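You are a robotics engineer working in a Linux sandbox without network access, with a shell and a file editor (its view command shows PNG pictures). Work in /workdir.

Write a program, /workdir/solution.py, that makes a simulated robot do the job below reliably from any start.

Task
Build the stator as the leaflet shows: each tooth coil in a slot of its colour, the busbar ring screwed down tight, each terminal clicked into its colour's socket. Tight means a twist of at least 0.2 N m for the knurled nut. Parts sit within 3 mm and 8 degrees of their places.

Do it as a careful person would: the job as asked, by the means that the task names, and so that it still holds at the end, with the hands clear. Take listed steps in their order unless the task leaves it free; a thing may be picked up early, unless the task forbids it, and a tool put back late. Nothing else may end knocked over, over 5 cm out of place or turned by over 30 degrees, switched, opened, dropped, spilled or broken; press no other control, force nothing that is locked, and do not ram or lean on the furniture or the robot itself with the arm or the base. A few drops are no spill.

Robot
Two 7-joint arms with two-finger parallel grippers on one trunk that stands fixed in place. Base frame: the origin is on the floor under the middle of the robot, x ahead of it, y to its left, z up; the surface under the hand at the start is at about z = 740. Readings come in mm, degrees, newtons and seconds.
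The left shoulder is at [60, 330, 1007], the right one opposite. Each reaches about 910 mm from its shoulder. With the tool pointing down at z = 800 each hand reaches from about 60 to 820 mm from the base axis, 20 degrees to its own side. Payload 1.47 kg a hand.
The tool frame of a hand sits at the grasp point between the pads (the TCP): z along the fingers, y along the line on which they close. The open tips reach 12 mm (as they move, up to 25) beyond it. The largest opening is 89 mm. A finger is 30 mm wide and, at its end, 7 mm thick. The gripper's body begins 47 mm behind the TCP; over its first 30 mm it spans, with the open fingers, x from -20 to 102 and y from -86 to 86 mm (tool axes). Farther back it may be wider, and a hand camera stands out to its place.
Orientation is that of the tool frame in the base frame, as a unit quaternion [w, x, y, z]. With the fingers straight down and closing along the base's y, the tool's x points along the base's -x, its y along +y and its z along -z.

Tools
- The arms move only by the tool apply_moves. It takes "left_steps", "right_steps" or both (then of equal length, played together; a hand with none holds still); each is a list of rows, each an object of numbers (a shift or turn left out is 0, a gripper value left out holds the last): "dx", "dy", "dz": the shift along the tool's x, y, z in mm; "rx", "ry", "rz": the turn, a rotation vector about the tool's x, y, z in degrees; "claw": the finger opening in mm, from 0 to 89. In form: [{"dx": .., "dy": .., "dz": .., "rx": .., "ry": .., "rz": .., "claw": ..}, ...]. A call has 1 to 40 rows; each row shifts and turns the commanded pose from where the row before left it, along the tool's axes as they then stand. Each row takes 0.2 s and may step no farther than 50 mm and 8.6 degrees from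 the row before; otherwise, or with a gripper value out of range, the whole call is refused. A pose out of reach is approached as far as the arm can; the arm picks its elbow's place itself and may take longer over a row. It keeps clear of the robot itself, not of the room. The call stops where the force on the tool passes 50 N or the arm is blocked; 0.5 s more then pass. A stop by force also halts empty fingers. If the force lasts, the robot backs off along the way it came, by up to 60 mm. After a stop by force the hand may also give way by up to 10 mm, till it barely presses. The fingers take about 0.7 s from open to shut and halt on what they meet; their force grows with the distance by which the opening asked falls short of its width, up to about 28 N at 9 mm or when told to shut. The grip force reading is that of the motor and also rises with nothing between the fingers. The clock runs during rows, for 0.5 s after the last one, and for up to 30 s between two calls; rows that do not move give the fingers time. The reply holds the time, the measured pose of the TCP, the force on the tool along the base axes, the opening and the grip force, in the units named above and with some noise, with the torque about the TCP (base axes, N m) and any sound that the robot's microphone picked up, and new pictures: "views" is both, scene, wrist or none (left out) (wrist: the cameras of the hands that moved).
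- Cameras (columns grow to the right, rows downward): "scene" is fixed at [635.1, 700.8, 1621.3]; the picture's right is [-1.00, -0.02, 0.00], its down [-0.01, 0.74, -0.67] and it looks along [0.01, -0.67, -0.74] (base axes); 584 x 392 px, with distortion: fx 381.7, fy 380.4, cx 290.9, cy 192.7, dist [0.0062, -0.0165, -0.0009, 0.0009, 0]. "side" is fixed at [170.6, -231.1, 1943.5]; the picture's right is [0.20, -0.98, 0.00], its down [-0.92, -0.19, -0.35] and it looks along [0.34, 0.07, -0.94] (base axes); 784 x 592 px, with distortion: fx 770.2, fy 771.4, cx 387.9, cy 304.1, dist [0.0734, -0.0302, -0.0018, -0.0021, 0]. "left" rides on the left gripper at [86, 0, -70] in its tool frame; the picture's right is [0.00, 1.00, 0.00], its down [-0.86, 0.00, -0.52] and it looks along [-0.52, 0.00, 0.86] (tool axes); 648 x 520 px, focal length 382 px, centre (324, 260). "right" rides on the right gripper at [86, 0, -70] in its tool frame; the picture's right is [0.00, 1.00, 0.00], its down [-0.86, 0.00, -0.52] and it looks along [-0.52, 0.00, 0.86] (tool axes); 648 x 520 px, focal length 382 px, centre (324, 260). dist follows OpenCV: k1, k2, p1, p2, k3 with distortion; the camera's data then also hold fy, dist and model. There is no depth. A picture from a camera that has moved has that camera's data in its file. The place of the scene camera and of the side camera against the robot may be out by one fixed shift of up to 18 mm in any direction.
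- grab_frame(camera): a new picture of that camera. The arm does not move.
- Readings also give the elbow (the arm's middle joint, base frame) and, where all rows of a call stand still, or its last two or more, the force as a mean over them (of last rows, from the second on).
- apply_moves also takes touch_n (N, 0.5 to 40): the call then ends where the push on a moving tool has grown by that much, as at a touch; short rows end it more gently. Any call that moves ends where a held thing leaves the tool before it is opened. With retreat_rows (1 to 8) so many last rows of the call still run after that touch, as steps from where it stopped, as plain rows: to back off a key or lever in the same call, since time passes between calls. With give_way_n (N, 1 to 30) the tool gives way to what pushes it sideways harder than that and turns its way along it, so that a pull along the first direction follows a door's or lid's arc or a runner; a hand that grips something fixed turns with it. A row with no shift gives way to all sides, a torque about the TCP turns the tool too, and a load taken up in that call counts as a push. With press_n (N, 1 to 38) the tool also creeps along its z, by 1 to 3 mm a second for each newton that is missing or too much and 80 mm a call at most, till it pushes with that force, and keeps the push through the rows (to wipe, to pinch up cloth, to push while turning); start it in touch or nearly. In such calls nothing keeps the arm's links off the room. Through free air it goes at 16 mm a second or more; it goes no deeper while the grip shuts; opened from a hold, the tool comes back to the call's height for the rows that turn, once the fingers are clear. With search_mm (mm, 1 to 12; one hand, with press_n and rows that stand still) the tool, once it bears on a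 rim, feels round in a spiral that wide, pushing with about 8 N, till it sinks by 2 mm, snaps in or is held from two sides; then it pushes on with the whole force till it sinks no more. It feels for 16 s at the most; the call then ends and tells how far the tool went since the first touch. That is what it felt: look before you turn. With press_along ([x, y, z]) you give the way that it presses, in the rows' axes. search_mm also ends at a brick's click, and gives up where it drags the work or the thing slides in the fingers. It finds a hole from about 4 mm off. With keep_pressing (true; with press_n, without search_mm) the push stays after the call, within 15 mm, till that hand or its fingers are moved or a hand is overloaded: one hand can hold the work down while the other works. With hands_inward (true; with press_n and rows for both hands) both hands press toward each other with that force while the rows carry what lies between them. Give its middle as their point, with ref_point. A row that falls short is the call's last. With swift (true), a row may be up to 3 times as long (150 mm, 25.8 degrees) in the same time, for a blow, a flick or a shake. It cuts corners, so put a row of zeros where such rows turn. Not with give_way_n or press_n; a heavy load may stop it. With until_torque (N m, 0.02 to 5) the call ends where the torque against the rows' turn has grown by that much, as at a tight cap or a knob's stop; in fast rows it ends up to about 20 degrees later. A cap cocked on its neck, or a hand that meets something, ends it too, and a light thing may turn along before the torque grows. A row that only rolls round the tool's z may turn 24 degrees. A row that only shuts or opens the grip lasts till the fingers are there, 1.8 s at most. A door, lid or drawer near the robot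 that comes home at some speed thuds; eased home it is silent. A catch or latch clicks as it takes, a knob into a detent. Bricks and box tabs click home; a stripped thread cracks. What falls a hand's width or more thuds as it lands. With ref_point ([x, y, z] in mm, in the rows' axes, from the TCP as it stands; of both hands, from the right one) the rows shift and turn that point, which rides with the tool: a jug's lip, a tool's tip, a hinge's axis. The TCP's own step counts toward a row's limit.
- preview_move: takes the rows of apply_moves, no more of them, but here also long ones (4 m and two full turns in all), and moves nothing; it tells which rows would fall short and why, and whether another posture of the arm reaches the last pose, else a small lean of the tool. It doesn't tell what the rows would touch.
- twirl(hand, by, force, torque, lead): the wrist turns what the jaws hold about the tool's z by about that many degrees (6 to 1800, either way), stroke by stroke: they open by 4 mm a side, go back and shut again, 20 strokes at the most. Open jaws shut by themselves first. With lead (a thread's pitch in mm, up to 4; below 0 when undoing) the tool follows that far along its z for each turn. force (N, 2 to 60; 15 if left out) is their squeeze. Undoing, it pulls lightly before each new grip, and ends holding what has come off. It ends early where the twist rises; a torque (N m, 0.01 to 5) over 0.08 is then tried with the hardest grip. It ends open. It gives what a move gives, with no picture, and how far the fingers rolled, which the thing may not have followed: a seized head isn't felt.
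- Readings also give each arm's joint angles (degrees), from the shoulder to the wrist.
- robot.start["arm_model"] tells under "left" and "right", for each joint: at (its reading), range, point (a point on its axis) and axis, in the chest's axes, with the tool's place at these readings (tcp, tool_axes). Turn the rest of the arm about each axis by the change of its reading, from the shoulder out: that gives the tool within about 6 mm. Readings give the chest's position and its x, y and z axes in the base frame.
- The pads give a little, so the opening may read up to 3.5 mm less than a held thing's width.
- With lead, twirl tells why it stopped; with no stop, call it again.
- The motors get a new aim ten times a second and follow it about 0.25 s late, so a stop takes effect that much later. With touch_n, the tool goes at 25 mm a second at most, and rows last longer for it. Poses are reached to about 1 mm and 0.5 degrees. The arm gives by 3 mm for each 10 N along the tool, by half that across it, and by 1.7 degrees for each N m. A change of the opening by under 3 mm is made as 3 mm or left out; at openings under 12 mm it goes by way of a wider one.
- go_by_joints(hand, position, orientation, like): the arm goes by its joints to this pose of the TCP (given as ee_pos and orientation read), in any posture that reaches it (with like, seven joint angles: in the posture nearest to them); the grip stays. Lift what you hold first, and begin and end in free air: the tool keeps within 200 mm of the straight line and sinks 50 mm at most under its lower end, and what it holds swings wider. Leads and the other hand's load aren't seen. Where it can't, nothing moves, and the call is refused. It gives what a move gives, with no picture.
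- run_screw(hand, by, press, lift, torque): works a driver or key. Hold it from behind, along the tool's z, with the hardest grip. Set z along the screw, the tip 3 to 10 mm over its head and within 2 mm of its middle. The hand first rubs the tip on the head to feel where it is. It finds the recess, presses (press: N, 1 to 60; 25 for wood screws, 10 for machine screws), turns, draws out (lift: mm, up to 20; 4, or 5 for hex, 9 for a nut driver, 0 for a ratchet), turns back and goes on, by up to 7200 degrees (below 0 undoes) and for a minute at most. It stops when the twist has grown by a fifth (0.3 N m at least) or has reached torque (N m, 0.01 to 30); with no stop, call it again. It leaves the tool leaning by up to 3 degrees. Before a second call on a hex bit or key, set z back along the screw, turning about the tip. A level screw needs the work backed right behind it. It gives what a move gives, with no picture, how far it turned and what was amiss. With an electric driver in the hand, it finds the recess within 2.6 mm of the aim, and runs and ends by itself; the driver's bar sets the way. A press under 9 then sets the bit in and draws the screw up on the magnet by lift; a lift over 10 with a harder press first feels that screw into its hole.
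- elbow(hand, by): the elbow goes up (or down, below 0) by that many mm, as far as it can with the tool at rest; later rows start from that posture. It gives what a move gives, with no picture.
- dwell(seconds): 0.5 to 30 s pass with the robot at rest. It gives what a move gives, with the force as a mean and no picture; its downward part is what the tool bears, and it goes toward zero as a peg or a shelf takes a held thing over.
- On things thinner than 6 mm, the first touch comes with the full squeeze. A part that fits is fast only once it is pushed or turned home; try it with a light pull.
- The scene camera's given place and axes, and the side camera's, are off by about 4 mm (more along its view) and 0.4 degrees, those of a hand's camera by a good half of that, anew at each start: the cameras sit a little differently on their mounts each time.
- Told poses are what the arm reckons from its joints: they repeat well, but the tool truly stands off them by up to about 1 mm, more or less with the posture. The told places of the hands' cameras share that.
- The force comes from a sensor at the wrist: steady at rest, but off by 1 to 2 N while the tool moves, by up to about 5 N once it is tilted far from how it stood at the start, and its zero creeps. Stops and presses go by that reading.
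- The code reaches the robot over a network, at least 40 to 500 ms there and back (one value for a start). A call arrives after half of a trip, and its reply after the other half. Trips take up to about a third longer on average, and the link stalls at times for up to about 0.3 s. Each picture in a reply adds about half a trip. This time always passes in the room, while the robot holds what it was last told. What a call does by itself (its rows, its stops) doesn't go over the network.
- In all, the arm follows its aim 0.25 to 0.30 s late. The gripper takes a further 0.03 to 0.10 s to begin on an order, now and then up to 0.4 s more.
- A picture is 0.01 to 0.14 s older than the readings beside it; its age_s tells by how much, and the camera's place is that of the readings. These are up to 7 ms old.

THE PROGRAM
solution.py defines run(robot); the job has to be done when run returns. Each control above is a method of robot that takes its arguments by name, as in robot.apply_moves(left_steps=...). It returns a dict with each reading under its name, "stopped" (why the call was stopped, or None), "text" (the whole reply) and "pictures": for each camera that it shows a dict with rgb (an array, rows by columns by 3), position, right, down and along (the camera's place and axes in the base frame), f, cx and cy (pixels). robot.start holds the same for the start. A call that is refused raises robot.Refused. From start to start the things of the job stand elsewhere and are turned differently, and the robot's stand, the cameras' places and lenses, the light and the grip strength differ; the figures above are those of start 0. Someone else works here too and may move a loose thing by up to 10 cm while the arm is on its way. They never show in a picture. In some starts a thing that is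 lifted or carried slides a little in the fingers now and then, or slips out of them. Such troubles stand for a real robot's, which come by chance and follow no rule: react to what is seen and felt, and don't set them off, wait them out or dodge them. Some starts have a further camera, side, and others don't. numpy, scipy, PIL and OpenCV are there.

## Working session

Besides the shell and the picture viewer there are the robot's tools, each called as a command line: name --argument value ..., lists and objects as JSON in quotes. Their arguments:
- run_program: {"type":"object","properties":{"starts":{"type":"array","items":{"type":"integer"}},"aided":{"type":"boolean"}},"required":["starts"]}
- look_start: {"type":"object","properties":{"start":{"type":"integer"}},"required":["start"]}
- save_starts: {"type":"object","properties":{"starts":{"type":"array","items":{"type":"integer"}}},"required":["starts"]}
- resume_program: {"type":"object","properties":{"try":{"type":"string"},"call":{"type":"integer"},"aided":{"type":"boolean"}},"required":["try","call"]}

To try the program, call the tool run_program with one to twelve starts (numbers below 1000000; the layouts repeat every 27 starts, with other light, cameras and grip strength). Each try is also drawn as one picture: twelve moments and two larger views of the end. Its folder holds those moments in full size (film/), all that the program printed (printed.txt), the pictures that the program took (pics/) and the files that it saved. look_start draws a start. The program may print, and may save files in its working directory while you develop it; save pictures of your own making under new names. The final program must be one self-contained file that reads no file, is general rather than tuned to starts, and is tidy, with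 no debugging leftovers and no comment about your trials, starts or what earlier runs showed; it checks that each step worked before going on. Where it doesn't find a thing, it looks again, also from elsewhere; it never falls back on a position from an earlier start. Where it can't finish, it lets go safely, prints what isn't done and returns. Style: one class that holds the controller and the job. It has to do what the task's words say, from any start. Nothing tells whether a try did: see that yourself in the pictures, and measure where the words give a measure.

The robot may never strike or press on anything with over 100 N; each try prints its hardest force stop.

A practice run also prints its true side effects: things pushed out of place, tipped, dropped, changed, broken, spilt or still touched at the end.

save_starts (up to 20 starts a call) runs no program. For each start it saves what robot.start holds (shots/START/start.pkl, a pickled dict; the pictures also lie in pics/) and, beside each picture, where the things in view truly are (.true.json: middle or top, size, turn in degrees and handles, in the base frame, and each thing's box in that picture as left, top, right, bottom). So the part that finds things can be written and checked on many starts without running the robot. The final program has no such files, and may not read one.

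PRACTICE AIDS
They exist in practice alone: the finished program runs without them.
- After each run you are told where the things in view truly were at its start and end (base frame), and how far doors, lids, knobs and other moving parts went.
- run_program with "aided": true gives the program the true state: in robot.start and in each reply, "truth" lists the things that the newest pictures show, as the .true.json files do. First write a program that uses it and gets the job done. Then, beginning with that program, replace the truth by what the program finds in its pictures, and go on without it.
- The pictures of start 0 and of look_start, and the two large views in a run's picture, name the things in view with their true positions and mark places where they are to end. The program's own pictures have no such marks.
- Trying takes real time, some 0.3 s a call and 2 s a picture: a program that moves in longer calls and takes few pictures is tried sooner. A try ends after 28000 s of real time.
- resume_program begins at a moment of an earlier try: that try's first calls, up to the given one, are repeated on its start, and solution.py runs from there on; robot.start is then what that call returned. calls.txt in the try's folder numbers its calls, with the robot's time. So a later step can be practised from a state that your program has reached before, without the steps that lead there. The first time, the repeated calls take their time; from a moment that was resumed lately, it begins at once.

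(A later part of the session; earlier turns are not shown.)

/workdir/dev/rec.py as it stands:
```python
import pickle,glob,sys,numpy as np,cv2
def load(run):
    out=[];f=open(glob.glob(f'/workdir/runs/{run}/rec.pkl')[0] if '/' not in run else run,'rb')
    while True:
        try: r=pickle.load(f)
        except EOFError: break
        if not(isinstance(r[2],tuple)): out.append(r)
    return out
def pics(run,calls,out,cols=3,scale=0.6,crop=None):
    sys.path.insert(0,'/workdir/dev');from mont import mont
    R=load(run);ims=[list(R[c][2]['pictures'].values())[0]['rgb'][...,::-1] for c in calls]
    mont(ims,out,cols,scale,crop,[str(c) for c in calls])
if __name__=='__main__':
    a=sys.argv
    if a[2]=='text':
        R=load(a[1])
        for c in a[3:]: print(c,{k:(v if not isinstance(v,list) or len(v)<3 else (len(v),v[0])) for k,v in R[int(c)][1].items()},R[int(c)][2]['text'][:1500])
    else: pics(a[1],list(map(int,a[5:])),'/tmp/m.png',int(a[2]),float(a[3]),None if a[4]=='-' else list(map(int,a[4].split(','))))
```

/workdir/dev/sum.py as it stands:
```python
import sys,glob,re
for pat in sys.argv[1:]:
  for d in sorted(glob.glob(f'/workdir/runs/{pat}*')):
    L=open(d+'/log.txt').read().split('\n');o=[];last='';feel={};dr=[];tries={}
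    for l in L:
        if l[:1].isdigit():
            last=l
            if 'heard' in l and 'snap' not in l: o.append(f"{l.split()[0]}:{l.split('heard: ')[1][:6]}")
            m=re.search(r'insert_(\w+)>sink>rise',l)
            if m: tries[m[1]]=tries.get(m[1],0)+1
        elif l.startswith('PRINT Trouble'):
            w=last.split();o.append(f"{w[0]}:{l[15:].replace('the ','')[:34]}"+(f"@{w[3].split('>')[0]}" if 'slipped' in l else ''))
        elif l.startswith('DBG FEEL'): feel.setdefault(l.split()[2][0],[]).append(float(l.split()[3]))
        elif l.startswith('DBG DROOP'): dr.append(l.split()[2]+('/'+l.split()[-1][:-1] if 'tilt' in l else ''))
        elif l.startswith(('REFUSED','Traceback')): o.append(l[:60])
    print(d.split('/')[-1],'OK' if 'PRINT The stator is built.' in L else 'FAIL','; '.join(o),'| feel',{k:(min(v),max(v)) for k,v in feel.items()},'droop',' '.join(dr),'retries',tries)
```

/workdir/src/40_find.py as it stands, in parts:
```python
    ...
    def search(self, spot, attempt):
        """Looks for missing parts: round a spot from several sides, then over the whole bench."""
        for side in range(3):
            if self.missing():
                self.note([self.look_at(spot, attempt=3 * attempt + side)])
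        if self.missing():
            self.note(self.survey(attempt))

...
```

run_program --starts '[71,72,74,77,78,80,58,75,79,61,62,73]' --aided true

```text
start 71: the program ran to its end; ended at 1186 s after 432 calls; force stops 0; side effects: none; picture: runs/020_start71/film.png
truly, at the start (base frame, mm): red tooth coil middle [486.0, 391.0, 771.0], turned -106.0 degrees; yellow tooth coil middle [772.0, -68.0, 771.0], turned 39.0 degrees; blue tooth coil middle [862.0, 293.0, 771.0], turned -102.0 degrees; red tooth coil middle [746.0, -9.0, 771.0], turned -81.0 degrees; yellow tooth coil middle [721.0, 388.0, 771.0], turned 31.0 degrees; blue tooth coil middle [393.0, 89.0, 771.0], turned 88.0 degrees; red tooth coil middle [601.0, 449.0, 771.0], turned 58.0 degrees; yellow tooth coil middle [483.0, 335.0, 771.0], turned 117.0 degrees; blue tooth coil middle [468.0, -280.0, 771.0], turned -60.0 degrees; busbar ring middle [651.0, -325.0, 746.0], turned -92.0 degrees; knurled nut middle [387.0, 22.0, 747.0], turned -51.0 degrees; knurled nut middle [775.0, 68.0, 747.0], turned 167.0 degrees; red terminal middle [662.0, 390.0, 747.0], turned -171.0 degrees; yellow terminal middle [621.0, 234.0, 747.0], turned -61.0 degrees; blue terminal middle [695.0, 0.0, 747.0], turned -90.0 degrees; terminal holder middle [715.0, 210.0, 747.0], turned -90.0 degrees
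truly, at the end (base frame, mm): red tooth coil middle [557.0, -90.0, 785.0], turned -118.0 degrees; yellow tooth coil middle [588.0, -95.0, 785.0], turned -79.0 degrees; blue tooth coil middle [537.0, -66.0, 785.0], turned -161.0 degrees; red tooth coil middle [626.0, -50.0, 785.0], turned 0.0 degrees; yellow tooth coil middle [537.0, -34.0, 785.0], turned 160.0 degrees; blue tooth coil middle [588.0, -4.0, 785.0], turned 80.0 degrees; red tooth coil middle [557.0, -9.0, 785.0], turned 120.0 degrees; yellow tooth coil middle [616.0, -20.0, 785.0], turned 40.0 degrees; blue tooth coil middle [615.0, -79.0, 785.0], turned -40.0 degrees; busbar ring middle [593.0, -55.0, 822.0], turned -90.0 degrees; knurled nut middle [580.0, 40.0, 835.0], turned -87.0 degrees; knurled nut middle [580.0, -150.0, 835.0], turned 53.0 degrees; red terminal middle [652.0, -18.0, 835.0], turned 121.0 degrees; yellow terminal middle [652.0, -50.0, 835.0], turned 76.0 degrees; blue terminal middle [653.0, -82.0, 835.0], turned 61.0 degrees
The stator is built.
calls 432 t 1186 cpu 18 troubles 2

start 72: the program ran to its end; ended at 1367 s after 721 calls; force stops 0; side effects: none; picture: runs/020_start72/film.png
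truly, at the start (base frame, mm): red tooth coil middle [731.0, 211.0, 771.0], turned 125.0 degrees; yellow tooth coil middle [540.0, -218.0, 771.0], turned -76.0 degrees; blue tooth coil middle [546.0, 440.0, 771.0], turned -33.0 degrees; red tooth coil middle [432.0, -53.0, 771.0], turned -112.0 degrees; yellow tooth coil middle [460.0, 451.0, 771.0], turned -128.0 degrees; blue tooth coil middle [415.0, 199.0, 771.0], turned -138.0 degrees; red tooth coil middle [742.0, 117.0, 771.0], turned 100.0 degrees; yellow tooth coil middle [792.0, 390.0, 771.0], turned -164.0 degrees; blue tooth coil middle [745.0, 25.0, 771.0], turned 101.0 degrees; busbar ring middle [754.0, -238.0, 746.0], turned -77.0 degrees; knurled nut middle [461.0, 251.0, 747.0], turned 107.0 degrees; knurled nut middle [579.0, 548.0, 747.0], turned -37.0 degrees; red terminal middle [544.0, 266.0, 747.0], turned 7.0 degrees; yellow terminal middle [696.0, 543.0, 747.0], turned -89.0 degrees; blue terminal middle [779.0, 262.0, 747.0], turned -168.0 degrees
truly, at the end (base frame, mm): red tooth coil middle [557.0, 140.0, 785.0], turned 120.0 degrees; yellow tooth coil middle [588.0, 55.0, 785.0], turned -80.0 degrees; blue tooth coil middle [536.0, 85.0, 785.0], turned -160.0 degrees; red tooth coil middle [557.0, 60.0, 785.0], turned -120.0 degrees; yellow tooth coil middle [537.0, 116.0, 785.0], turned 160.0 degrees; blue tooth coil middle [367.0, 215.0, 755.0], turned -55.0 degrees; red tooth coil middle [626.0, 100.0, 785.0], turned 2.0 degrees; yellow tooth coil middle [616.0, 130.0, 785.0], turned 42.0 degrees; blue tooth coil middle [588.0, 146.0, 785.0], turned 80.0 degrees; busbar ring middle [754.0, -238.0, 746.0], turned -77.0 degrees; knurled nut middle [461.0, 251.0, 747.0], turned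 107.0 degrees; knurled nut middle [579.0, 548.0, 747.0], turned -37.0 degrees; red terminal middle [544.0, 266.0, 747.0], turned 7.0 degrees; yellow terminal middle [696.0, 543.0, 747.0], turned -89.0 degrees; blue terminal middle [779.0, 262.0, 747.0], turned -168.0 degrees
Not done: blue coil, ring, nut, nut, blue terminal, yellow terminal, red terminal.
calls 720 t 1366 cpu 58 troubles 8

start 74: the program ran to its end; ended at 1051 s after 462 calls; force stops 0; side effects: none; picture: runs/020_start74/film.png
truly, at the start (base frame, mm): red tooth coil middle [509.0, 193.0, 771.0], turned 152.0 degrees; yellow tooth coil middle [437.0, -374.0, 771.0], turned -70.0 degrees; blue tooth coil middle [874.0, 279.0, 771.0], turned -16.0 degrees; red tooth coil middle [743.0, -123.0, 771.0], turned -34.0 degrees; yellow tooth coil middle [781.0, 225.0, 771.0], turned -133.0 degrees; blue tooth coil middle [635.0, 227.0, 771.0], turned -157.0 degrees; red tooth coil middle [503.0, 248.0, 771.0], turned 40.0 degrees; yellow tooth coil middle [464.0, 478.0, 771.0], turned -42.0 degrees; blue tooth coil middle [559.0, -254.0, 771.0], turned 11.0 degrees; busbar ring middle [718.0, -334.0, 746.0], turned -91.0 degrees; knurled nut middle [733.0, 417.0, 747.0], turned 164.0 degrees; knurled nut middle [572.0, 494.0, 747.0], turned 129.0 degrees; red terminal middle [790.0, 338.0, 747.0], turned 148.0 degrees; yellow terminal middle [767.0, 135.0, 747.0], turned -80.0 degrees; blue terminal middle [672.0, 164.0, 747.0], turned 35.0 degrees; terminal holder middle [715.0, 260.0, 747.0], turned -90.0 degrees
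truly, at the end (base frame, mm): red tooth coil middle [557.0, -40.0, 785.0], turned -121.0 degrees; yellow tooth coil middle [588.0, -45.0, 785.0], turned -80.0 degrees; blue tooth coil middle [588.0, 46.0, 785.0], turned 80.0 degrees; red tooth coil middle [557.0, 40.0, 785.0], turned 121.0 degrees; yellow tooth coil middle [615.0, 30.0, 785.0], turned 40.0 degrees; blue tooth coil middle [537.0, -16.0, 785.0], turned -160.0 degrees; red tooth coil middle [627.0, 0.0, 785.0], turned 0.0 degrees; yellow tooth coil middle [537.0, 16.0, 785.0], turned 161.0 degrees; blue tooth coil middle [615.0, -30.0, 785.0], turned -39.0 degrees; busbar ring middle [593.0, -4.0, 822.0], turned -90.0 degrees; knurled nut middle [580.0, -100.0, 835.0], turned 39.0 degrees; knurled nut middle [580.0, 90.0, 835.0], turned 59.0 degrees; red terminal middle [652.0, 33.0, 835.0], turned 110.0 degrees; yellow terminal middle [652.0, 1.0, 835.0], turned 75.0 degrees; blue terminal middle [652.0, -31.0, 835.0], turned -72.0 degrees
The stator is built.
calls 462 t 1051 cpu 18 troubles 1

start 77: the program ran to its end; ended at 1482 s after 485 calls; force stops 0; side effects: none; picture: runs/020_start77/film.png
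truly, at the start (base frame, mm): red tooth coil middle [706.0, -35.0, 771.0], turned -60.0 degrees; yellow tooth coil middle [556.0, -254.0, 771.0], turned -78.0 degrees; blue tooth coil middle [512.0, 437.0, 771.0], turned -147.0 degrees; red tooth coil middle [445.0, -311.0, 771.0], turned 137.0 degrees; yellow tooth coil middle [562.0, 246.0, 771.0], turned -130.0 degrees; blue tooth coil middle [631.0, 378.0, 771.0], turned -6.0 degrees; red tooth coil middle [416.0, 102.0, 771.0], turned -128.0 degrees; yellow tooth coil middle [720.0, 47.0, 771.0], turned 92.0 degrees; blue tooth coil middle [736.0, -142.0, 771.0], turned 149.0 degrees; busbar ring middle [778.0, -338.0, 746.0], turned -67.0 degrees; knurled nut middle [492.0, 383.0, 747.0], turned -85.0 degrees; knurled nut middle [703.0, 400.0, 747.0], turned -74.0 degrees; red terminal middle [836.0, 348.0, 747.0], turned 77.0 degrees; yellow terminal middle [761.0, 136.0, 747.0], turned 96.0 degrees; blue terminal middle [651.0, 302.0, 747.0], turned -29.0 degrees; terminal holder middle [715.0, 260.0, 747.0], turned -90.0 degrees
truly, at the end (base frame, mm): red tooth coil middle [626.0, 0.0, 785.0], turned -1.0 degrees; yellow tooth coil middle [588.0, -45.0, 785.0], turned -80.0 degrees; blue tooth coil middle [537.0, -16.0, 785.0], turned -159.0 degrees; red tooth coil middle [557.0, 40.0, 785.0], turned 120.0 degrees; yellow tooth coil middle [537.0, 16.0, 785.0], turned 159.0 degrees; blue tooth coil middle [588.0, 46.0, 785.0], turned 81.0 degrees; red tooth coil middle [557.0, -40.0, 785.0], turned -119.0 degrees; yellow tooth coil middle [615.0, 30.0, 785.0], turned 40.0 degrees; blue tooth coil middle [615.0, -30.0, 785.0], turned -39.0 degrees; busbar ring middle [593.0, -5.0, 822.0], turned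 -90.0 degrees; knurled nut middle [580.0, -100.0, 835.0], turned -152.0 degrees; knurled nut middle [580.0, 90.0, 835.0], turned -132.0 degrees; red terminal middle [652.0, 32.0, 835.0], turned 103.0 degrees; yellow terminal middle [652.0, 0.0, 835.0], turned 122.0 degrees; blue terminal middle [652.0, -32.0, 835.0], turned -99.0 degrees
The stator is built.
calls 485 t 1482 cpu 18 troubles 5

start 78: the program ran to its end; ended at 1914 s after 821 calls; force stops 0; side effects: none; picture: runs/020_start78/film.png
truly, at the start (base frame, mm): red tooth coil middle [371.0, 192.0, 771.0], turned -12.0 degrees; yellow tooth coil middle [542.0, -399.0, 771.0], turned 130.0 degrees; blue tooth coil middle [600.0, 455.0, 771.0], turned 33.0 degrees; red tooth coil middle [601.0, -266.0, 771.0], turned -32.0 degrees; yellow tooth coil middle [572.0, 210.0, 771.0], turned -145.0 degrees; blue tooth coil middle [858.0, 277.0, 771.0], turned -155.0 degrees; red tooth coil middle [417.0, 39.0, 771.0], turned 76.0 degrees; yellow tooth coil middle [755.0, 0.0, 771.0], turned -49.0 degrees; blue tooth coil middle [741.0, -176.0, 771.0], turned -79.0 degrees; busbar ring middle [722.0, -461.0, 746.0], turned 134.0 degrees; knurled nut middle [647.0, 71.0, 747.0], turned -165.0 degrees; knurled nut middle [630.0, 287.0, 747.0], turned 173.0 degrees; red terminal middle [526.0, 137.0, 747.0], turned -160.0 degrees; yellow terminal middle [783.0, 273.0, 747.0], turned -8.0 degrees; blue terminal middle [797.0, 236.0, 747.0], turned -165.0 degrees; terminal holder middle [715.0, 160.0, 747.0], turned -90.0 degrees
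truly, at the end (base frame, mm): red tooth coil middle [626.0, -100.0, 785.0], turned -1.0 degrees; yellow tooth coil middle [537.0, -84.0, 785.0], turned 161.0 degrees; blue tooth coil middle [588.0, -54.0, 785.0], turned 79.0 degrees; red tooth coil middle [557.0, -140.0, 785.0], turned -121.0 degrees; yellow tooth coil middle [588.0, -145.0, 785.0], turned -81.0 degrees; blue tooth coil middle [536.0, -116.0, 785.0], turned -160.0 degrees; red tooth coil middle [557.0, -60.0, 785.0], turned 119.0 degrees; yellow tooth coil middle [615.0, -70.0, 785.0], turned 39.0 degrees; blue tooth coil middle [616.0, -130.0, 785.0], turned -41.0 degrees; busbar ring middle [593.0, -104.0, 822.0], turned -90.0 degrees; knurled nut middle [580.0, -10.0, 835.0], turned 156.0 degrees; knurled nut middle [580.0, -200.0, 835.0], turned 47.0 degrees; red terminal middle [652.0, -67.0, 835.0], turned -43.0 degrees; yellow terminal middle [652.0, -99.0, 835.0], turned 169.0 degrees; blue terminal middle [652.0, -131.0, 835.0], turned -127.0 degrees
The stator is built.
calls 821 t 1914 cpu 82 troubles 9

start 80: the program ran to its end; ended at 1007 s after 425 calls; force stops 0; side effects: none; picture: runs/020_start80/film.png
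truly, at the start (base frame, mm): red tooth coil middle [472.0, 25.0, 771.0], turned 154.0 degrees; yellow tooth coil middle [675.0, -8.0, 771.0], turned 14.0 degrees; blue tooth coil middle [445.0, 438.0, 771.0], turned 178.0 degrees; red tooth coil middle [733.0, 92.0, 771.0], turned -134.0 degrees; yellow tooth coil middle [445.0, 646.0, 771.0], turned -5.0 degrees; blue tooth coil middle [583.0, 488.0, 771.0], turned 11.0 degrees; red tooth coil middle [728.0, 211.0, 771.0], turned -102.0 degrees; yellow tooth coil middle [540.0, 628.0, 771.0], turned -71.0 degrees; blue tooth coil middle [356.0, 4.0, 771.0], turned -57.0 degrees; busbar ring middle [649.0, -172.0, 746.0], turned -133.0 degrees; knurled nut middle [698.0, 582.0, 747.0], turned 13.0 degrees; knurled nut middle [567.0, 352.0, 747.0], turned 87.0 degrees; red terminal middle [778.0, 178.0, 747.0], turned -125.0 degrees; yellow terminal middle [824.0, 460.0, 747.0], turned -106.0 degrees; blue terminal middle [608.0, 585.0, 747.0], turned -117.0 degrees
truly, at the end (base frame, mm): red tooth coil middle [557.0, 160.0, 785.0], turned -119.0 degrees; yellow tooth coil middle [615.0, 230.0, 785.0], turned 39.0 degrees; blue tooth coil middle [588.0, 245.0, 785.0], turned 81.0 degrees; red tooth coil middle [557.0, 240.0, 785.0], turned 121.0 degrees; yellow tooth coil middle [536.0, 216.0, 785.0], turned 160.0 degrees; blue tooth coil middle [616.0, 170.0, 785.0], turned -40.0 degrees; red tooth coil middle [627.0, 200.0, 785.0], turned 0.0 degrees; yellow tooth coil middle [588.0, 155.0, 785.0], turned -80.0 degrees; blue tooth coil middle [536.0, 185.0, 785.0], turned -158.0 degrees; busbar ring middle [593.0, 195.0, 822.0], turned -90.0 degrees; knurled nut middle [580.0, 100.0, 835.0], turned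 -57.0 degrees; knurled nut middle [580.0, 290.0, 835.0], turned -12.0 degrees; red terminal middle [652.0, 232.0, 835.0], turned 69.0 degrees; yellow terminal middle [652.0, 200.0, 835.0], turned 78.0 degrees; blue terminal middle [652.0, 168.0, 835.0], turned -69.0 degrees
The stator is built.
calls 425 t 1007 cpu 17 troubles 0

start 58: the program ran to its end; ended at 1540 s after 455 calls; force stops 0; side effects: none; picture: runs/020_start58/film.png
truly, at the start (base frame, mm): red tooth coil middle [618.0, 301.0, 771.0], turned 149.0 degrees; yellow tooth coil middle [562.0, -100.0, 771.0], turned -59.0 degrees; blue tooth coil middle [739.0, 178.0, 771.0], turned -74.0 degrees; red tooth coil middle [680.0, -95.0, 771.0], turned 173.0 degrees; yellow tooth coil middle [563.0, 542.0, 771.0], turned 3.0 degrees; blue tooth coil middle [849.0, 386.0, 771.0], turned -86.0 degrees; red tooth coil middle [629.0, -60.0, 771.0], turned 99.0 degrees; yellow tooth coil middle [611.0, 398.0, 771.0], turned -2.0 degrees; blue tooth coil middle [746.0, -15.0, 771.0], turned 103.0 degrees; busbar ring middle [720.0, -268.0, 746.0], turned 154.0 degrees; knurled nut middle [571.0, 492.0, 747.0], turned 174.0 degrees; knurled nut middle [536.0, 364.0, 747.0], turned 23.0 degrees; red terminal middle [721.0, 59.0, 747.0], turned 101.0 degrees; yellow terminal middle [365.0, 428.0, 747.0], turned 177.0 degrees; blue terminal middle [758.0, 487.0, 747.0], turned 175.0 degrees
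truly, at the end (base frame, mm): red tooth coil middle [557.0, 141.0, 785.0], turned 120.0 degrees; yellow tooth coil middle [588.0, 55.0, 785.0], turned -80.0 degrees; blue tooth coil middle [537.0, 84.0, 785.0], turned -160.0 degrees; red tooth coil middle [626.0, 101.0, 785.0], turned -2.0 degrees; yellow tooth coil middle [616.0, 130.0, 785.0], turned 40.0 degrees; blue tooth coil middle [615.0, 70.0, 785.0], turned -40.0 degrees; red tooth coil middle [557.0, 60.0, 785.0], turned -121.0 degrees; yellow tooth coil middle [537.0, 116.0, 785.0], turned 161.0 degrees; blue tooth coil middle [588.0, 146.0, 785.0], turned 80.0 degrees; busbar ring middle [593.0, 95.0, 822.0], turned -90.0 degrees; knurled nut middle [580.0, 190.0, 835.0], turned 122.0 degrees; knurled nut middle [580.0, 0.0, 835.0], turned -35.0 degrees; red terminal middle [652.0, 132.0, 835.0], turned 178.0 degrees; yellow terminal middle [652.0, 100.0, 835.0], turned 163.0 degrees; blue terminal middle [653.0, 68.0, 835.0], turned -140.0 degrees
The stator is built.
calls 455 t 1540 cpu 20 troubles 1

start 75: the program ran to its end; ended at 1162 s after 632 calls; force stops 0; side effects: st nut on the floor; picture: runs/020_start75/film.png
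truly, at the start (base frame, mm): red tooth coil middle [635.0, 281.0, 771.0], turned -37.0 degrees; yellow tooth coil middle [565.0, -95.0, 771.0], turned 15.0 degrees; blue tooth coil middle [597.0, 633.0, 771.0], turned 69.0 degrees; red tooth coil middle [618.0, -251.0, 771.0], turned 84.0 degrees; yellow tooth coil middle [540.0, 536.0, 771.0], turned -120.0 degrees; blue tooth coil middle [499.0, 395.0, 771.0], turned -4.0 degrees; red tooth coil middle [762.0, 4.0, 771.0], turned -115.0 degrees; yellow tooth coil middle [779.0, 126.0, 771.0], turned -89.0 degrees; blue tooth coil middle [624.0, -74.0, 771.0], turned 130.0 degrees; busbar ring middle [799.0, -284.0, 746.0], turned 45.0 degrees; knurled nut middle [651.0, 431.0, 747.0], turned 92.0 degrees; knurled nut middle [505.0, 481.0, 747.0], turned -19.0 degrees; red terminal middle [725.0, 102.0, 747.0], turned 2.0 degrees; yellow terminal middle [719.0, 489.0, 747.0], turned -152.0 degrees; blue terminal middle [741.0, 198.0, 747.0], turned -136.0 degrees
truly, at the end (base frame, mm): red tooth coil middle [557.0, 60.0, 785.0], turned -120.0 degrees; yellow tooth coil middle [616.0, 129.0, 785.0], turned 42.0 degrees; blue tooth coil middle [615.0, 71.0, 785.0], turned -40.0 degrees; red tooth coil middle [557.0, 140.0, 785.0], turned 121.0 degrees; yellow tooth coil middle [588.0, 54.0, 785.0], turned -80.0 degrees; blue tooth coil middle [588.0, 146.0, 785.0], turned 80.0 degrees; red tooth coil middle [626.0, 100.0, 785.0], turned 0.0 degrees; yellow tooth coil middle [536.0, 116.0, 785.0], turned 159.0 degrees; blue tooth coil middle [537.0, 84.0, 785.0], turned -161.0 degrees; busbar ring middle [593.0, 95.0, 822.0], turned -90.0 degrees; knurled nut middle [-538.0, -1500.0, 12.0], turned 59.0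 degrees; knurled nut middle [580.0, 190.0, 835.0], turned -68.0 degrees; red terminal middle [429.0, -247.0, 748.0], turned -135.0 degrees; yellow terminal middle [719.0, 489.0, 747.0], turned -152.0 degrees; blue terminal middle [741.0, 198.0, 747.0], turned -136.0 degrees
Not done: nut, blue terminal, yellow terminal, red terminal.
calls 632 t 1162 cpu 37 troubles 3

start 79: the program ran to its end; ended at 1148 s after 477 calls; force stops 0; side effects: none; picture: runs/020_start79/film.png
truly, at the start (base frame, mm): red tooth coil middle [584.0, 282.0, 771.0], turned 61.0 degrees; yellow tooth coil middle [549.0, -304.0, 771.0], turned -82.0 degrees; blue tooth coil middle [500.0, 404.0, 771.0], turned -33.0 degrees; red tooth coil middle [637.0, -284.0, 771.0], turned 155.0 degrees; yellow tooth coil middle [686.0, 145.0, 771.0], turned 24.0 degrees; blue tooth coil middle [653.0, 219.0, 771.0], turned 8.0 degrees; red tooth coil middle [593.0, 85.0, 771.0], turned -140.0 degrees; yellow tooth coil middle [854.0, 223.0, 771.0], turned 118.0 degrees; blue tooth coil middle [512.0, -458.0, 771.0], turned -168.0 degrees; busbar ring middle [757.0, -405.0, 746.0], turned -85.0 degrees; knurled nut middle [481.0, 74.0, 747.0], turned -99.0 degrees; knurled nut middle [734.0, 261.0, 747.0], turned -132.0 degrees; red terminal middle [738.0, 344.0, 747.0], turned -151.0 degrees; yellow terminal middle [811.0, -18.0, 747.0], turned 2.0 degrees; blue terminal middle [596.0, 201.0, 747.0], turned -58.0 degrees
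truly, at the end (base frame, mm): red tooth coil middle [676.0, -100.0, 785.0], turned 0.0 degrees; yellow tooth coil middle [665.0, -70.0, 785.0], turned 39.0 degrees; blue tooth coil middle [587.0, -116.0, 785.0], turned -160.0 degrees; red tooth coil middle [607.0, -60.0, 785.0], turned 120.0 degrees; yellow tooth coil middle [587.0, -84.0, 785.0], turned 159.0 degrees; blue tooth coil middle [638.0, -54.0, 785.0], turned 80.0 degrees; red tooth coil middle [607.0, -140.0, 785.0], turned -120.0 degrees; yellow tooth coil middle [638.0, -145.0, 785.0], turned -80.0 degrees; blue tooth coil middle [666.0, -130.0, 785.0], turned -40.0 degrees; busbar ring middle [644.0, -105.0, 822.0], turned -90.0 degrees; knurled nut middle [630.0, -200.0, 835.0], turned -155.0 degrees; knurled nut middle [630.0, -10.0, 835.0], turned -130.0 degrees; red terminal middle [703.0, -68.0, 835.0], turned 74.0 degrees; yellow terminal middle [703.0, -100.0, 835.0], turned 131.0 degrees; blue terminal middle [703.0, -132.0, 835.0], turned 105.0 degrees
The stator is built.
calls 477 t 1148 cpu 21 troubles 2

start 61: the program ran to its end; ended at 1275 s after 435 calls; force stops 0; side effects: none; picture: runs/020_start61/film.png
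truly, at the start (base frame, mm): red tooth coil middle [355.0, 53.0, 771.0], turned 21.0 degrees; yellow tooth coil middle [589.0, -451.0, 771.0], turned 5.0 degrees; blue tooth coil middle [842.0, 137.0, 771.0], turned 31.0 degrees; red tooth coil middle [508.0, -280.0, 771.0], turned 6.0 degrees; yellow tooth coil middle [585.0, 145.0, 771.0], turned -47.0 degrees; blue tooth coil middle [475.0, 284.0, 771.0], turned 10.0 degrees; red tooth coil middle [555.0, 255.0, 771.0], turned -99.0 degrees; yellow tooth coil middle [657.0, 318.0, 771.0], turned -70.0 degrees; blue tooth coil middle [435.0, -265.0, 771.0], turned 71.0 degrees; busbar ring middle [723.0, -401.0, 746.0], turned -90.0 degrees; knurled nut middle [734.0, 382.0, 747.0], turned -125.0 degrees; knurled nut middle [749.0, 258.0, 747.0], turned -88.0 degrees; red terminal middle [532.0, 100.0, 747.0], turned 132.0 degrees; yellow terminal middle [730.0, -3.0, 747.0], turned 169.0 degrees; blue terminal middle [643.0, 150.0, 747.0], turned -5.0 degrees
truly, at the end (base frame, mm): red tooth coil middle [557.0, -140.0, 785.0], turned -120.0 degrees; yellow tooth coil middle [588.0, -145.0, 785.0], turned -80.0 degrees; blue tooth coil middle [616.0, -129.0, 785.0], turned -40.0 degrees; red tooth coil middle [557.0, -60.0, 785.0], turned 119.0 degrees; yellow tooth coil middle [615.0, -70.0, 785.0], turned 40.0 degrees; blue tooth coil middle [537.0, -116.0, 785.0], turned -160.0 degrees; red tooth coil middle [626.0, -100.0, 785.0], turned 0.0 degrees; yellow tooth coil middle [536.0, -84.0, 785.0], turned 160.0 degrees; blue tooth coil middle [588.0, -54.0, 785.0], turned 79.0 degrees; busbar ring middle [594.0, -105.0, 822.0], turned -90.0 degrees; knurled nut middle [580.0, -10.0, 835.0], turned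 179.0 degrees; knurled nut middle [580.0, -200.0, 835.0], turned 171.0 degrees; red terminal middle [653.0, -68.0, 835.0], turned 134.0 degrees; yellow terminal middle [653.0, -100.0, 835.0], turned 75.0 degrees; blue terminal middle [653.0, -132.0, 835.0], turned -90.0 degrees
The stator is built.
calls 435 t 1275 cpu 17 troubles 1

start 62: the program ran to its end; ended at 877 s after 518 calls; force stops 0; side effects: none; picture: runs/020_start62/film.png
truly, at the start (base frame, mm): red tooth coil middle [630.0, 212.0, 771.0], turned -31.0 degrees; yellow tooth coil middle [700.0, -138.0, 771.0], turned -62.0 degrees; blue tooth coil middle [894.0, 292.0, 771.0], turned -33.0 degrees; red tooth coil middle [423.0, -211.0, 771.0], turned -44.0 degrees; yellow tooth coil middle [707.0, 381.0, 771.0], turned -141.0 degrees; blue tooth coil middle [780.0, 237.0, 771.0], turned -114.0 degrees; red tooth coil middle [752.0, 151.0, 771.0], turned -113.0 degrees; yellow tooth coil middle [733.0, 81.0, 771.0], turned 72.0 degrees; blue tooth coil middle [359.0, -278.0, 771.0], turned 122.0 degrees; busbar ring middle [729.0, -358.0, 746.0], turned 114.0 degrees; knurled nut middle [592.0, 493.0, 747.0], turned -123.0 degrees; knurled nut middle [434.0, 307.0, 747.0], turned -116.0 degrees; red terminal middle [782.0, 293.0, 747.0], turned -171.0 degrees; yellow terminal middle [615.0, 330.0, 747.0], turned -104.0 degrees; blue terminal middle [779.0, -25.0, 747.0], turned 145.0 degrees
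truly, at the end (base frame, mm): red tooth coil middle [557.0, -40.0, 785.0], turned -119.0 degrees; yellow tooth coil middle [700.0, -138.0, 771.0], turned -62.0 degrees; blue tooth coil middle [894.0, 292.0, 771.0], turned -33.0 degrees; red tooth coil middle [201.0, -143.0, 771.0], turned 30.0 degrees; yellow tooth coil middle [707.0, 381.0, 771.0], turned -141.0 degrees; blue tooth coil middle [780.0, 237.0, 771.0], turned -114.0 degrees; red tooth coil middle [557.0, 40.0, 785.0], turned 120.0 degrees; yellow tooth coil middle [733.0, 81.0, 771.0], turned 72.0 degrees; blue tooth coil middle [359.0, -278.0, 771.0], turned 122.0 degrees; busbar ring middle [729.0, -358.0, 746.0], turned 114.0 degrees; knurled nut middle [592.0, 493.0, 747.0], turned -123.0 degrees; knurled nut middle [434.0, 307.0, 747.0], turned -116.0 degrees; red terminal middle [782.0, 293.0, 747.0], turned -171.0 degrees; yellow terminal middle [615.0, 330.0, 747.0], turned -104.0 degrees; blue terminal middle [779.0, -25.0, 747.0], turned 145.0 degrees
Not done: red coil, yellow coil, yellow coil, yellow coil, blue coil, blue coil, blue coil, ring, nut, nut, blue terminal, yellow terminal, red terminal.
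calls 518 t 876 cpu 61 troubles 3

start 73: the program ran to its end; ended at 1098 s after 433 calls; force stops 0; side effects: none; picture: runs/020_start73/film.png
truly, at the start (base frame, mm): red tooth coil middle [370.0, 256.0, 771.0], turned 22.0 degrees; yellow tooth coil middle [516.0, -314.0, 771.0], turned 9.0 degrees; blue tooth coil middle [677.0, 267.0, 771.0], turned -20.0 degrees; red tooth coil middle [648.0, -444.0, 771.0], turned 122.0 degrees; yellow tooth coil middle [461.0, -79.0, 771.0], turned 87.0 degrees; blue tooth coil middle [683.0, 350.0, 771.0], turned 164.0 degrees; red tooth coil middle [581.0, 378.0, 771.0], turned -105.0 degrees; yellow tooth coil middle [623.0, 85.0, 771.0], turned -55.0 degrees; blue tooth coil middle [560.0, -401.0, 771.0], turned -122.0 degrees; busbar ring middle [865.0, -399.0, 746.0], turned 103.0 degrees; knurled nut middle [470.0, 68.0, 747.0], turned -127.0 degrees; knurled nut middle [787.0, 232.0, 747.0], turned -62.0 degrees; red terminal middle [764.0, 340.0, 747.0], turned -34.0 degrees; yellow terminal middle [717.0, -51.0, 747.0], turned 107.0 degrees; blue terminal middle [619.0, 282.0, 747.0], turned -76.0 degrees
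truly, at the end (base frame, mm): red tooth coil middle [557.0, -140.0, 785.0], turned -122.0 degrees; yellow tooth coil middle [589.0, -146.0, 785.0], turned -81.0 degrees; blue tooth coil middle [537.0, -116.0, 785.0], turned -160.0 degrees; red tooth coil middle [557.0, -60.0, 785.0], turned 120.0 degrees; yellow tooth coil middle [537.0, -84.0, 785.0], turned 160.0 degrees; blue tooth coil middle [588.0, -55.0, 785.0], turned 80.0 degrees; red tooth coil middle [626.0, -100.0, 785.0], turned 0.0 degrees; yellow tooth coil middle [615.0, -70.0, 785.0], turned 39.0 degrees; blue tooth coil middle [616.0, -130.0, 785.0], turned -40.0 degrees; busbar ring middle [594.0, -105.0, 822.0], turned -90.0 degrees; knurled nut middle [580.0, -10.0, 835.0], turned -149.0 degrees; knurled nut middle [580.0, -200.0, 835.0], turned -148.0 degrees; red terminal middle [653.0, -68.0, 835.0], turned 88.0 degrees; yellow terminal middle [653.0, -100.0, 835.0], turned 79.0 degrees; blue terminal middle [653.0, -132.0, 835.0], turned -164.0 degrees
The stator is built.
calls 433 t 1098 cpu 15 troubles 0
```

```bash
cd /workdir && python3 dev/sum.py 020 | cut -c1-700
```

```text
020_start58 OK 409:thud; 409:terminal slipped out of fingers@move_part | feel {'c': (-0.6, 0.2), 'r': (-0.4, -0.4), 'n': (0.1, 0.1)} droop -5/1 0/0 -5/1 retries {'coil': 2, 'terminal': 3}
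020_start61 OK 256:fingers did not get a proper hold  | feel {'c': (0.3, 0.7), 'r': (1.2, 1.2), 'n': (0.3, 0.5)} droop 10/1 0/0 -10/1 retries {}
020_start62 FAIL 76:thud; 76:coil slipped out of fingers@carry_over; 113:coil slipped out of fingers@pick; 182:coil slipped out of fingers@pick | feel {'c': (-0.6, -0.3)} droop  retries {}
020_start71 OK 114:thud; 114:coil slipped out of fingers@carry_over; 137:coil does not lie as it was last s | feel {'c': (-0.2, 0.3), 'r': (0.7, 0.7), 'n': (0.3, 0.3)} droop -5/2 -5/0 -10/0 retries {}
020_start72 FAIL 131:coil slipped out of fingers@carry_over; 202:thud; 202:coil slipped out of fingers@move_part; 234:coil does not lie as it was last s; 269:a finger met something on its way ; 281:a finger met something on its way ; 300:coil slipped out of fingers@move_part; 509:coil does not lie as it was last s; 633:coil does not lie as it was last s; REFUSED go_by_joints search>look_at>look_from>work_with>park | feel {'c': (0.1, 0.4)} droop  retries {}
020_start73 OK  | feel {'c': (0.2, 0.7), 'r': (0.8, 0.8), 'n': (0.6, 0.9)} droop -5/0 0/1 -5/1 retries {'coil': 4, 'nut': 4}
020_start74 OK 89:coil does not lie as it was last s | feel {'c': (0.2, 0.9), 'r': (1.4, 1.4), 'n': (0.2, 0.4)} droop 5/0 -5/0 -10/1 retries {'coil': 4, 'terminal': 4}
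020_start75 FAIL 244:thud; 244:terminal slipped out of fingers@move_part; 295:fingers did not get a proper hold ; 335:nut slipped out of fingers@carry_over; 336:thud,  | feel {'c': (0.1, 0.8), 'r': (0.6, 0.6), 'n': (0.7, 0.7)} droop  retries {}
020_start77 OK 145:coil slipped out of fingers@pick; 228:fingers did not get a proper hold ; 356:terminal has shifted in fingers; 396:terminal does not lie as it was la; 408:terminal slipped out of fingers@move_part | feel {'c': (0.5, 0.7), 'r': (1.2, 1.2), 'n': (0.7, 0.9)} droop 25/31 -5/0 5/0 -5/1 retries {}
020_start78 OK 78:coil slipped out of fingers@carry_over; 126:coil does not lie as it was last s; 156:coil does not lie as it was last s; 191:coil does not lie as it was last s; 220:coil does not lie as it was last s; 254:coil does not lie as it was last s; 307:thud; 307:coil slipped out of fingers@move_part; 762:terminal slipped out of fingers@pick; 774:terminal does not lie as it was la | feel {'c': (-0.2, 0.4), 'r': (0.7, 0.7), 'n': (0.2, 0.3)} droop 5/0 0/0 -5/0 retries {'coil': 6}
020_start79 OK 115:coil slipped out of fingers@pick; 405:terminal has shifted in fingers | feel {'c': (-0.1, 1.0), 'r': (1.3, 1.3), 'n': (-0.0, 0.8)} droop -5/1 40/39 -5/0 -10/0 retries {'coil': 1}
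020_start80 OK  | feel {'c': (0.1, 0.5), 'r': (0.9, 0.9), 'n': (0.3, 0.5)} droop 0/0 0/0 -10/0 retries {}
```

```bash
cd /workdir && cat > dev/drops.py <<'EOF'
import sys,glob,re
for pat in sys.argv[1:]:
  for d in sorted(glob.glob(f'/workdir/runs/{pat}*')):
    L=open(d+'/log.txt').read().split('\n')
    for i,l in enumerate(L):
        if 'slipped' in l and l.startswith('PRINT'):
            C=[x for x in L[:i] if x[:1].isdigit()];j=max(k for k,x in enumerate(C) if 'pick>set_claw' in x)
            P=lambda x:[round(float(v)) for v in re.search(r'p=\[(.*?)\]',x)[1].split(',')];T=lambda x:int(re.search(r't=(\d+)',x)[1])
            print(d.split('/')[-1],l.split()[3],C[-1].split()[0],C[-1].split()[3][-24:],'grip',P(C[j]),'prev',P(C[-2]),T(C[-2])-T(C[j]),'stop',P(C[-1]),T(C[-1])-T(C[j]),'STOP' in C[-1])
EOF
python3 dev/drops.py 016 017 020 | cut -c1-200; python3 dev/rec.py 020_start75 text 335 | cut -c1-1500
```

```text
016_start28 coil 98 set_down>travel>swing grip [740, 16, 819] prev [740, 16, 944] 3 stop [730, -97, 954] 5 True
016_start40 terminal 431 carry_over>travel>swing grip [462, 418, 767] prev [638, 277, 942] 7 stop [666, 240, 950] 9 True
017_start36 coil 110 ick>rise_clear>rise>line grip [700, -162, 816] prev [700, -162, 827] 1 stop [700, -162, 939] 2 True
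017_start37 coil 60 ick>rise_clear>rise>line grip [441, -235, 815] prev [441, -235, 827] 1 stop [442, -235, 941] 2 True
017_start37 terminal 375 ick>rise_clear>rise>line grip [597, 52, 768] prev [597, 52, 779] 1 stop [597, 53, 786] 2 True
017_start43 coil 113 ick>rise_clear>rise>line grip [393, 44, 815] prev [393, 44, 828] 1 stop [393, 44, 943] 2 True
017_start43 coil 199 ick>rise_clear>rise>line grip [704, 502, 816] prev [705, 502, 828] 1 stop [704, 502, 915] 3 True
020_start58 terminal 409 rt>set_down>travel>swing grip [373, 428, 768] prev [374, 428, 895] 3 stop [374, 428, 895] 4 True
020_start62 coil 76 carry_over>travel>swing grip [421, -209, 816] prev [420, -209, 941] 2 stop [563, -83, 965] 4 True
020_start62 coil 113 ick>rise_clear>rise>line grip [748, 156, 818] prev [749, 156, 830] 1 stop [749, 156, 932] 2 True
020_start62 coil 182 ick>rise_clear>rise>line grip [391, 1, 816] prev [391, 1, 828] 1 stop [391, 0, 921] 2 True
020_start71 coil 114 carry_over>travel>swing grip [485, 333, 816] prev [484, 333, 942] 3 stop [608, 111, 961] 4 True
020_start72 coil 131 carry_over>travel>swing grip [462, 453, 815] prev [462, 453, 942] 3 stop [541, 124, 943] 5 True
020_start72 coil 202 rt>set_down>travel>swing grip [346, 83, 770] prev [474, 27, 920] 5 stop [554, -107, 904] 8 True
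020_start72 coil 300 ick>rise_clear>rise>line grip [524, -77, 770] prev [524, -77, 781] 1 stop [524, -77, 875] 3 True
020_start75 terminal 244 rt>set_down>travel>swing grip [716, 102, 768] prev [716, 102, 894] 2 stop [595, -65, 894] 4 True
020_start75 nut 335 carry_over>travel>swing grip [684, 474, 766] prev [684, 474, 892] 2 stop [608, 43, 892] 4 True
020_start77 coil 145 ick>rise_clear>rise>line grip [717, 44, 817] prev [716, 43, 829] 1 stop [716, 43, 943] 3 True
020_start77 terminal 408 ick>rise_clear>rise>line grip [758, 137, 768] prev [757, 136, 780] 1 stop [757, 136, 891] 3 True
020_start78 coil 78 carry_over>travel>swing grip [369, 194, 816] prev [369, 193, 942] 3 stop [547, -77, 945] 5 True
020_start78 coil 307 rt>set_down>travel>swing grip [520, 105, 772] prev [520, 105, 897] 2 stop [556, 94, 919] 6 True
020_start78 terminal 762 ick>rise_clear>rise>line grip [597, 115, 768] prev [597, 115, 780] 1 stop [597, 114, 872] 3 True
020_start79 coil 115 ick>rise_clear>rise>line grip [550, -301, 816] prev [549, -301, 828] 1 stop [550, -301, 917] 2 True
335 {'hand': 'left', 'position': (3, 580.0938659104592), 'like': (7, 32.39675745792874), 'orientation': (4, 2.180410339895123e-17)} time: 695.9
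left_ee_pos: [608.1, 42.6, 892.0]
left_orientation: [0.0, 0.981, -0.195, -0.002]
left_force: [0.1, -2.0, 0.8]
left_torque: [0.18, 0.14, -0.06]
left_grip_width: 0.0
left_grip_force: 21.5
left_joint angles: [27.3, 33.0, 0.4, 83.9, -0.2, 63.4, 5.2]
left_elbow: [241.1, 236.2, 1224.1]
right_ee_pos: [380.9, -558.7, 1087.0]
right_orientation: [0.001, 0.954, -0.3, 0.0]
right_force: [-0.1, 0.6, 0.3]
right_torque: [-0.07, -0.01, 0.03]
right_grip_width: 0.0
right_grip_force: 21.4
right_joint angles: [-34.2, -16.3, -0.9, 114.0, -0.4, 82.3, -0.1]
right_elbow: [33.0, -313.1, 1302.9]
chest position: [-0.4, -0.4, 1007.0]
chest axes: [[1.0, -0.0004, 0.0003], [0.0004, 1.0, 0.0002], [-0.0003, -0.0002, 1.0]]
stopped (left hand): the held thing left the tool; the commanded pose is now the measured one
```

```bash
cd /workdir && cat dev/pl.sh; for r in 020_start72 020_start62 020_start78; do echo == $r; dev/pl.sh $r '1,45p' | sed 's/missing//; s/cpu.*//' | cut -c1-130 | uniq -c | sed -n '3,34p'; done
```

```text
#!/bin/sh
grep "DBG PLAN\|Trouble" /workdir/runs/$1/log.txt | sed "s/np.float64//g;s/DBG PLAN //;s/[()',]//g;s/\.0\b//g" | uniq -c | sed -n "$2" | cut -c1-150
== 020_start72
      1       1 coil red coil red [743 112 771] left 12 2.1 s 0.91 fit  {} n 13 
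      1       1 coil yellow coil yellow [539 -216 771] right 0 0.9 s 0.89 fit  {} n 12 
      1       1 coil yellow coil yellow [463 453 771] left 0 1.5 s 0.85 fit  {} n 11 
      1       1 PRINT Trouble: the coil slipped out of the fingers
      1       1 coil yellow coil yellow [796 390 771] left 12 3.1 s 0.87 to [615 300]  {coil blue: 1} n 12 
      1       1 coil yellow coil yellow [615 300 771] left 0 1 s 1 fit  {coil blue: 1} n 12 
      1       1 coil yellow coil yellow [340 86 753] left -36 4.3 s 0.81 to [570 -100]  {coil blue: 1} n 11 
      1       1 PRINT Trouble: the coil slipped out of the fingers
      1       1 coil yellow coil yellow [531 -77 753] right -36 5.1 s 0.56 to [615 -100]  {coil blue: 1} n 11 
      1       1 PRINT Trouble: the coil does not lie as it was last seen
      1       1 coil yellow coil yellow [532 -80 753] right 46 5 s 0.55 to [480 -150]  {} n 10 
      1       1 PRINT Trouble: a finger met something on its way down to the coil
      1       1 coil yellow coil yellow [534 -76 753] right 46 6 s 0.61 to [480 -150]  {} n 10 
      1       1 PRINT Trouble: a finger met something on its way down to the coil
      1       1 coil yellow coil yellow [531 -84 753] right 46 5 s 0.77 to [480 -150]  {} n 10 
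      1       1 PRINT Trouble: the coil slipped out of the fingers
      1       1 coil yellow coil yellow [534 -79 753] right 46 6 s 0.79 to [480 -150]  {coil blue: 1} n 9 
      1       1 coil yellow coil yellow [480 -150 771] right 0 1 s 1 fit  {coil blue: 1} n 9 
      1       1 coil blue coil blue [544 442 771] left 0 1.2 s 0.89 fit  {coil blue: 1} n 8 
      1       1 coil blue coil blue [745 22 771] right 24 2.8 s 0.93 fit  {coil blue: 1} n 7 
      1       1 coil blue None  {coil blue: 1} n 6 
      1       1 coil blue None  {coil blue: 1} n 7 
      1       1 coil blue None  {coil blue: 1} n 8 
      1       1 coil blue None  {coil blue: 1} n 6 
      1       1 coil blue None  {coil blue: 1} n 7 
      1       1 coil blue None  {coil blue: 1} n 8 
      1       1 coil blue coil blue [365 215 758] right -36 5.1 s 0.63 to [390 350]  {} n 7 
      1       1 PRINT Trouble: the coil does not lie as it was last seen
      1       2 coil blue None  {coil blue: 1} n 8 
      1       2 coil blue None  {coil blue: 1} n 7 
      1       1 coil blue None  {coil blue: 1} n 8 
      1       1 coil blue coil blue [366 215 758] right -36 5.1 s 0.64 to [390 350]  {} n 7 
== 020_start62
      1       1 PRINT Trouble: the coil slipped out of the fingers
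      1       1 coil red coil red [752 154 771] left 12 2.2 s 0.82 fit  {coil red: 1} n 13 
      1       1 PRINT Trouble: the coil slipped out of the fingers
      1       1 coil red coil red [788 162 753] left 35 6.4 s 0.77 to [458 179]  {coil red: 1} n 13 
      1       1 coil red coil red [480 200 753] left -36 4.5 s 1 to [390 0]  {coil red: 1} n 13 
      1       1 coil red coil red [390 0 771] right 0 0.9 s 1 fit  {coil red: 1} n 13 
      1       1 PRINT Trouble: the coil slipped out of the fingers
      1       1 coil red coil red [391 0 771] left 0 1.8 s 0.9 fit  {coil red: 1} n 13 
      1      16 coil red None  {coil red: 1} n 12 
== 020_start78
      1       1 PRINT Trouble: the coil slipped out of the fingers
      1       1 coil red coil red [598 -266 771] right 0 1.3 s 0.88 fit  {terminal red: 1} n 13 
      1       1 coil red coil red [531 96 753] right -36 5.2 s 0.59 to [435 100]  {terminal red: 1} n 12 
      1       1 PRINT Trouble: the coil does not lie as it was last seen
      1       1 coil red coil red [531 95 753] right 46 5.6 s 0.59 to [390 0]  {terminal red: 1} n 12 
      1       1 PRINT Trouble: the coil does not lie as it was last seen
      1       1 coil red coil red [529 95 753] right -36 6 s 0.65 to [570 100]  {terminal red: 1} n 12 
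      1       1 PRINT Trouble: the coil does not lie as it was last seen
      1       1 coil red coil red [528 93 753] right 46 7.5 s 0.65 to [390 0]  {terminal red: 1} n 13 
      1       1 PRINT Trouble: the coil does not lie as it was last seen
      1       1 coil red coil red [531 95 753] right 0 1 s 0.59 to [375 73]  {terminal red: 1} n 12 
      1       1 PRINT Trouble: the coil does not lie as it was last seen
      1       1 coil red coil red [529 95 753] left 0 1.2 s 0.65 to [552 85]  {terminal red: 1} n 12 
      1       1 coil red coil red [525 100 753] right -36 5.1 s 1 to [570 100]  {terminal red: 1} n 12 
      1       1 PRINT Trouble: the coil slipped out of the fingers
      1       1 coil red coil red [714 403 752] left 0 0.6 s 0.84 to [645 142]  {} n 13 
      1       1 coil red coil red [615 150 752] left 0 0.5 s 1 to [645 142]  {} n 13 
      1       1 coil red coil red [615 150 752] left -12 1.3 s 1 to [645 142]  {} n 13 
      1       1 coil red coil red [615 150 752] left 0 1.5 s 1 to [645 142]  {} n 13 
      1       1 coil red coil red [615 150 752] left -12 2.3 s 1 to [645 142]  {} n 13 
      1       1 coil red coil red [615 150 752] left 12 2.6 s 1 to [592 122]  {} n 13 
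      1       1 coil red coil red [570 100 752] left 46 5.2 s 1 to [390 150]  {} n 13 
      1       1 coil red coil red [390 150 771] right 0 1.2 s 1 fit  {coil yellow: 1} n 12 
      1       1 coil yellow coil yellow [544 -401 771] right 0 1.3 s 0.9 fit  {coil yellow: 1} n 11 
      1       1 coil yellow coil yellow [752 1 771] right 24 3 s 0.85 fit  {coil yellow: 1} n 10 
      1       1 coil yellow None  {coil yellow: 1} n 9 
      1       1 coil yellow coil yellow [575 212 771] left 12 2.4 s 0.92 fit  {} n 11 
      1       1 coil blue coil blue [598 454 771] left 0 1.3 s 0.89 fit  {} n 10 
      1       1 coil blue coil blue [740 -174 771] right 12 1.8 s 0.88 fit  {} n 9 
      1       1 coil blue coil blue [861 279 771] left 36 4.6 s 0.92 to [705 350]  {} n 7 
      1       1 coil blue coil blue [705 350 771] left 0 0.9 s 1 fit  {} n 7 
      1       1 ring None ring None [721 -470 746] right 0 1.3 s 0.67 fit  {} n 6 
```

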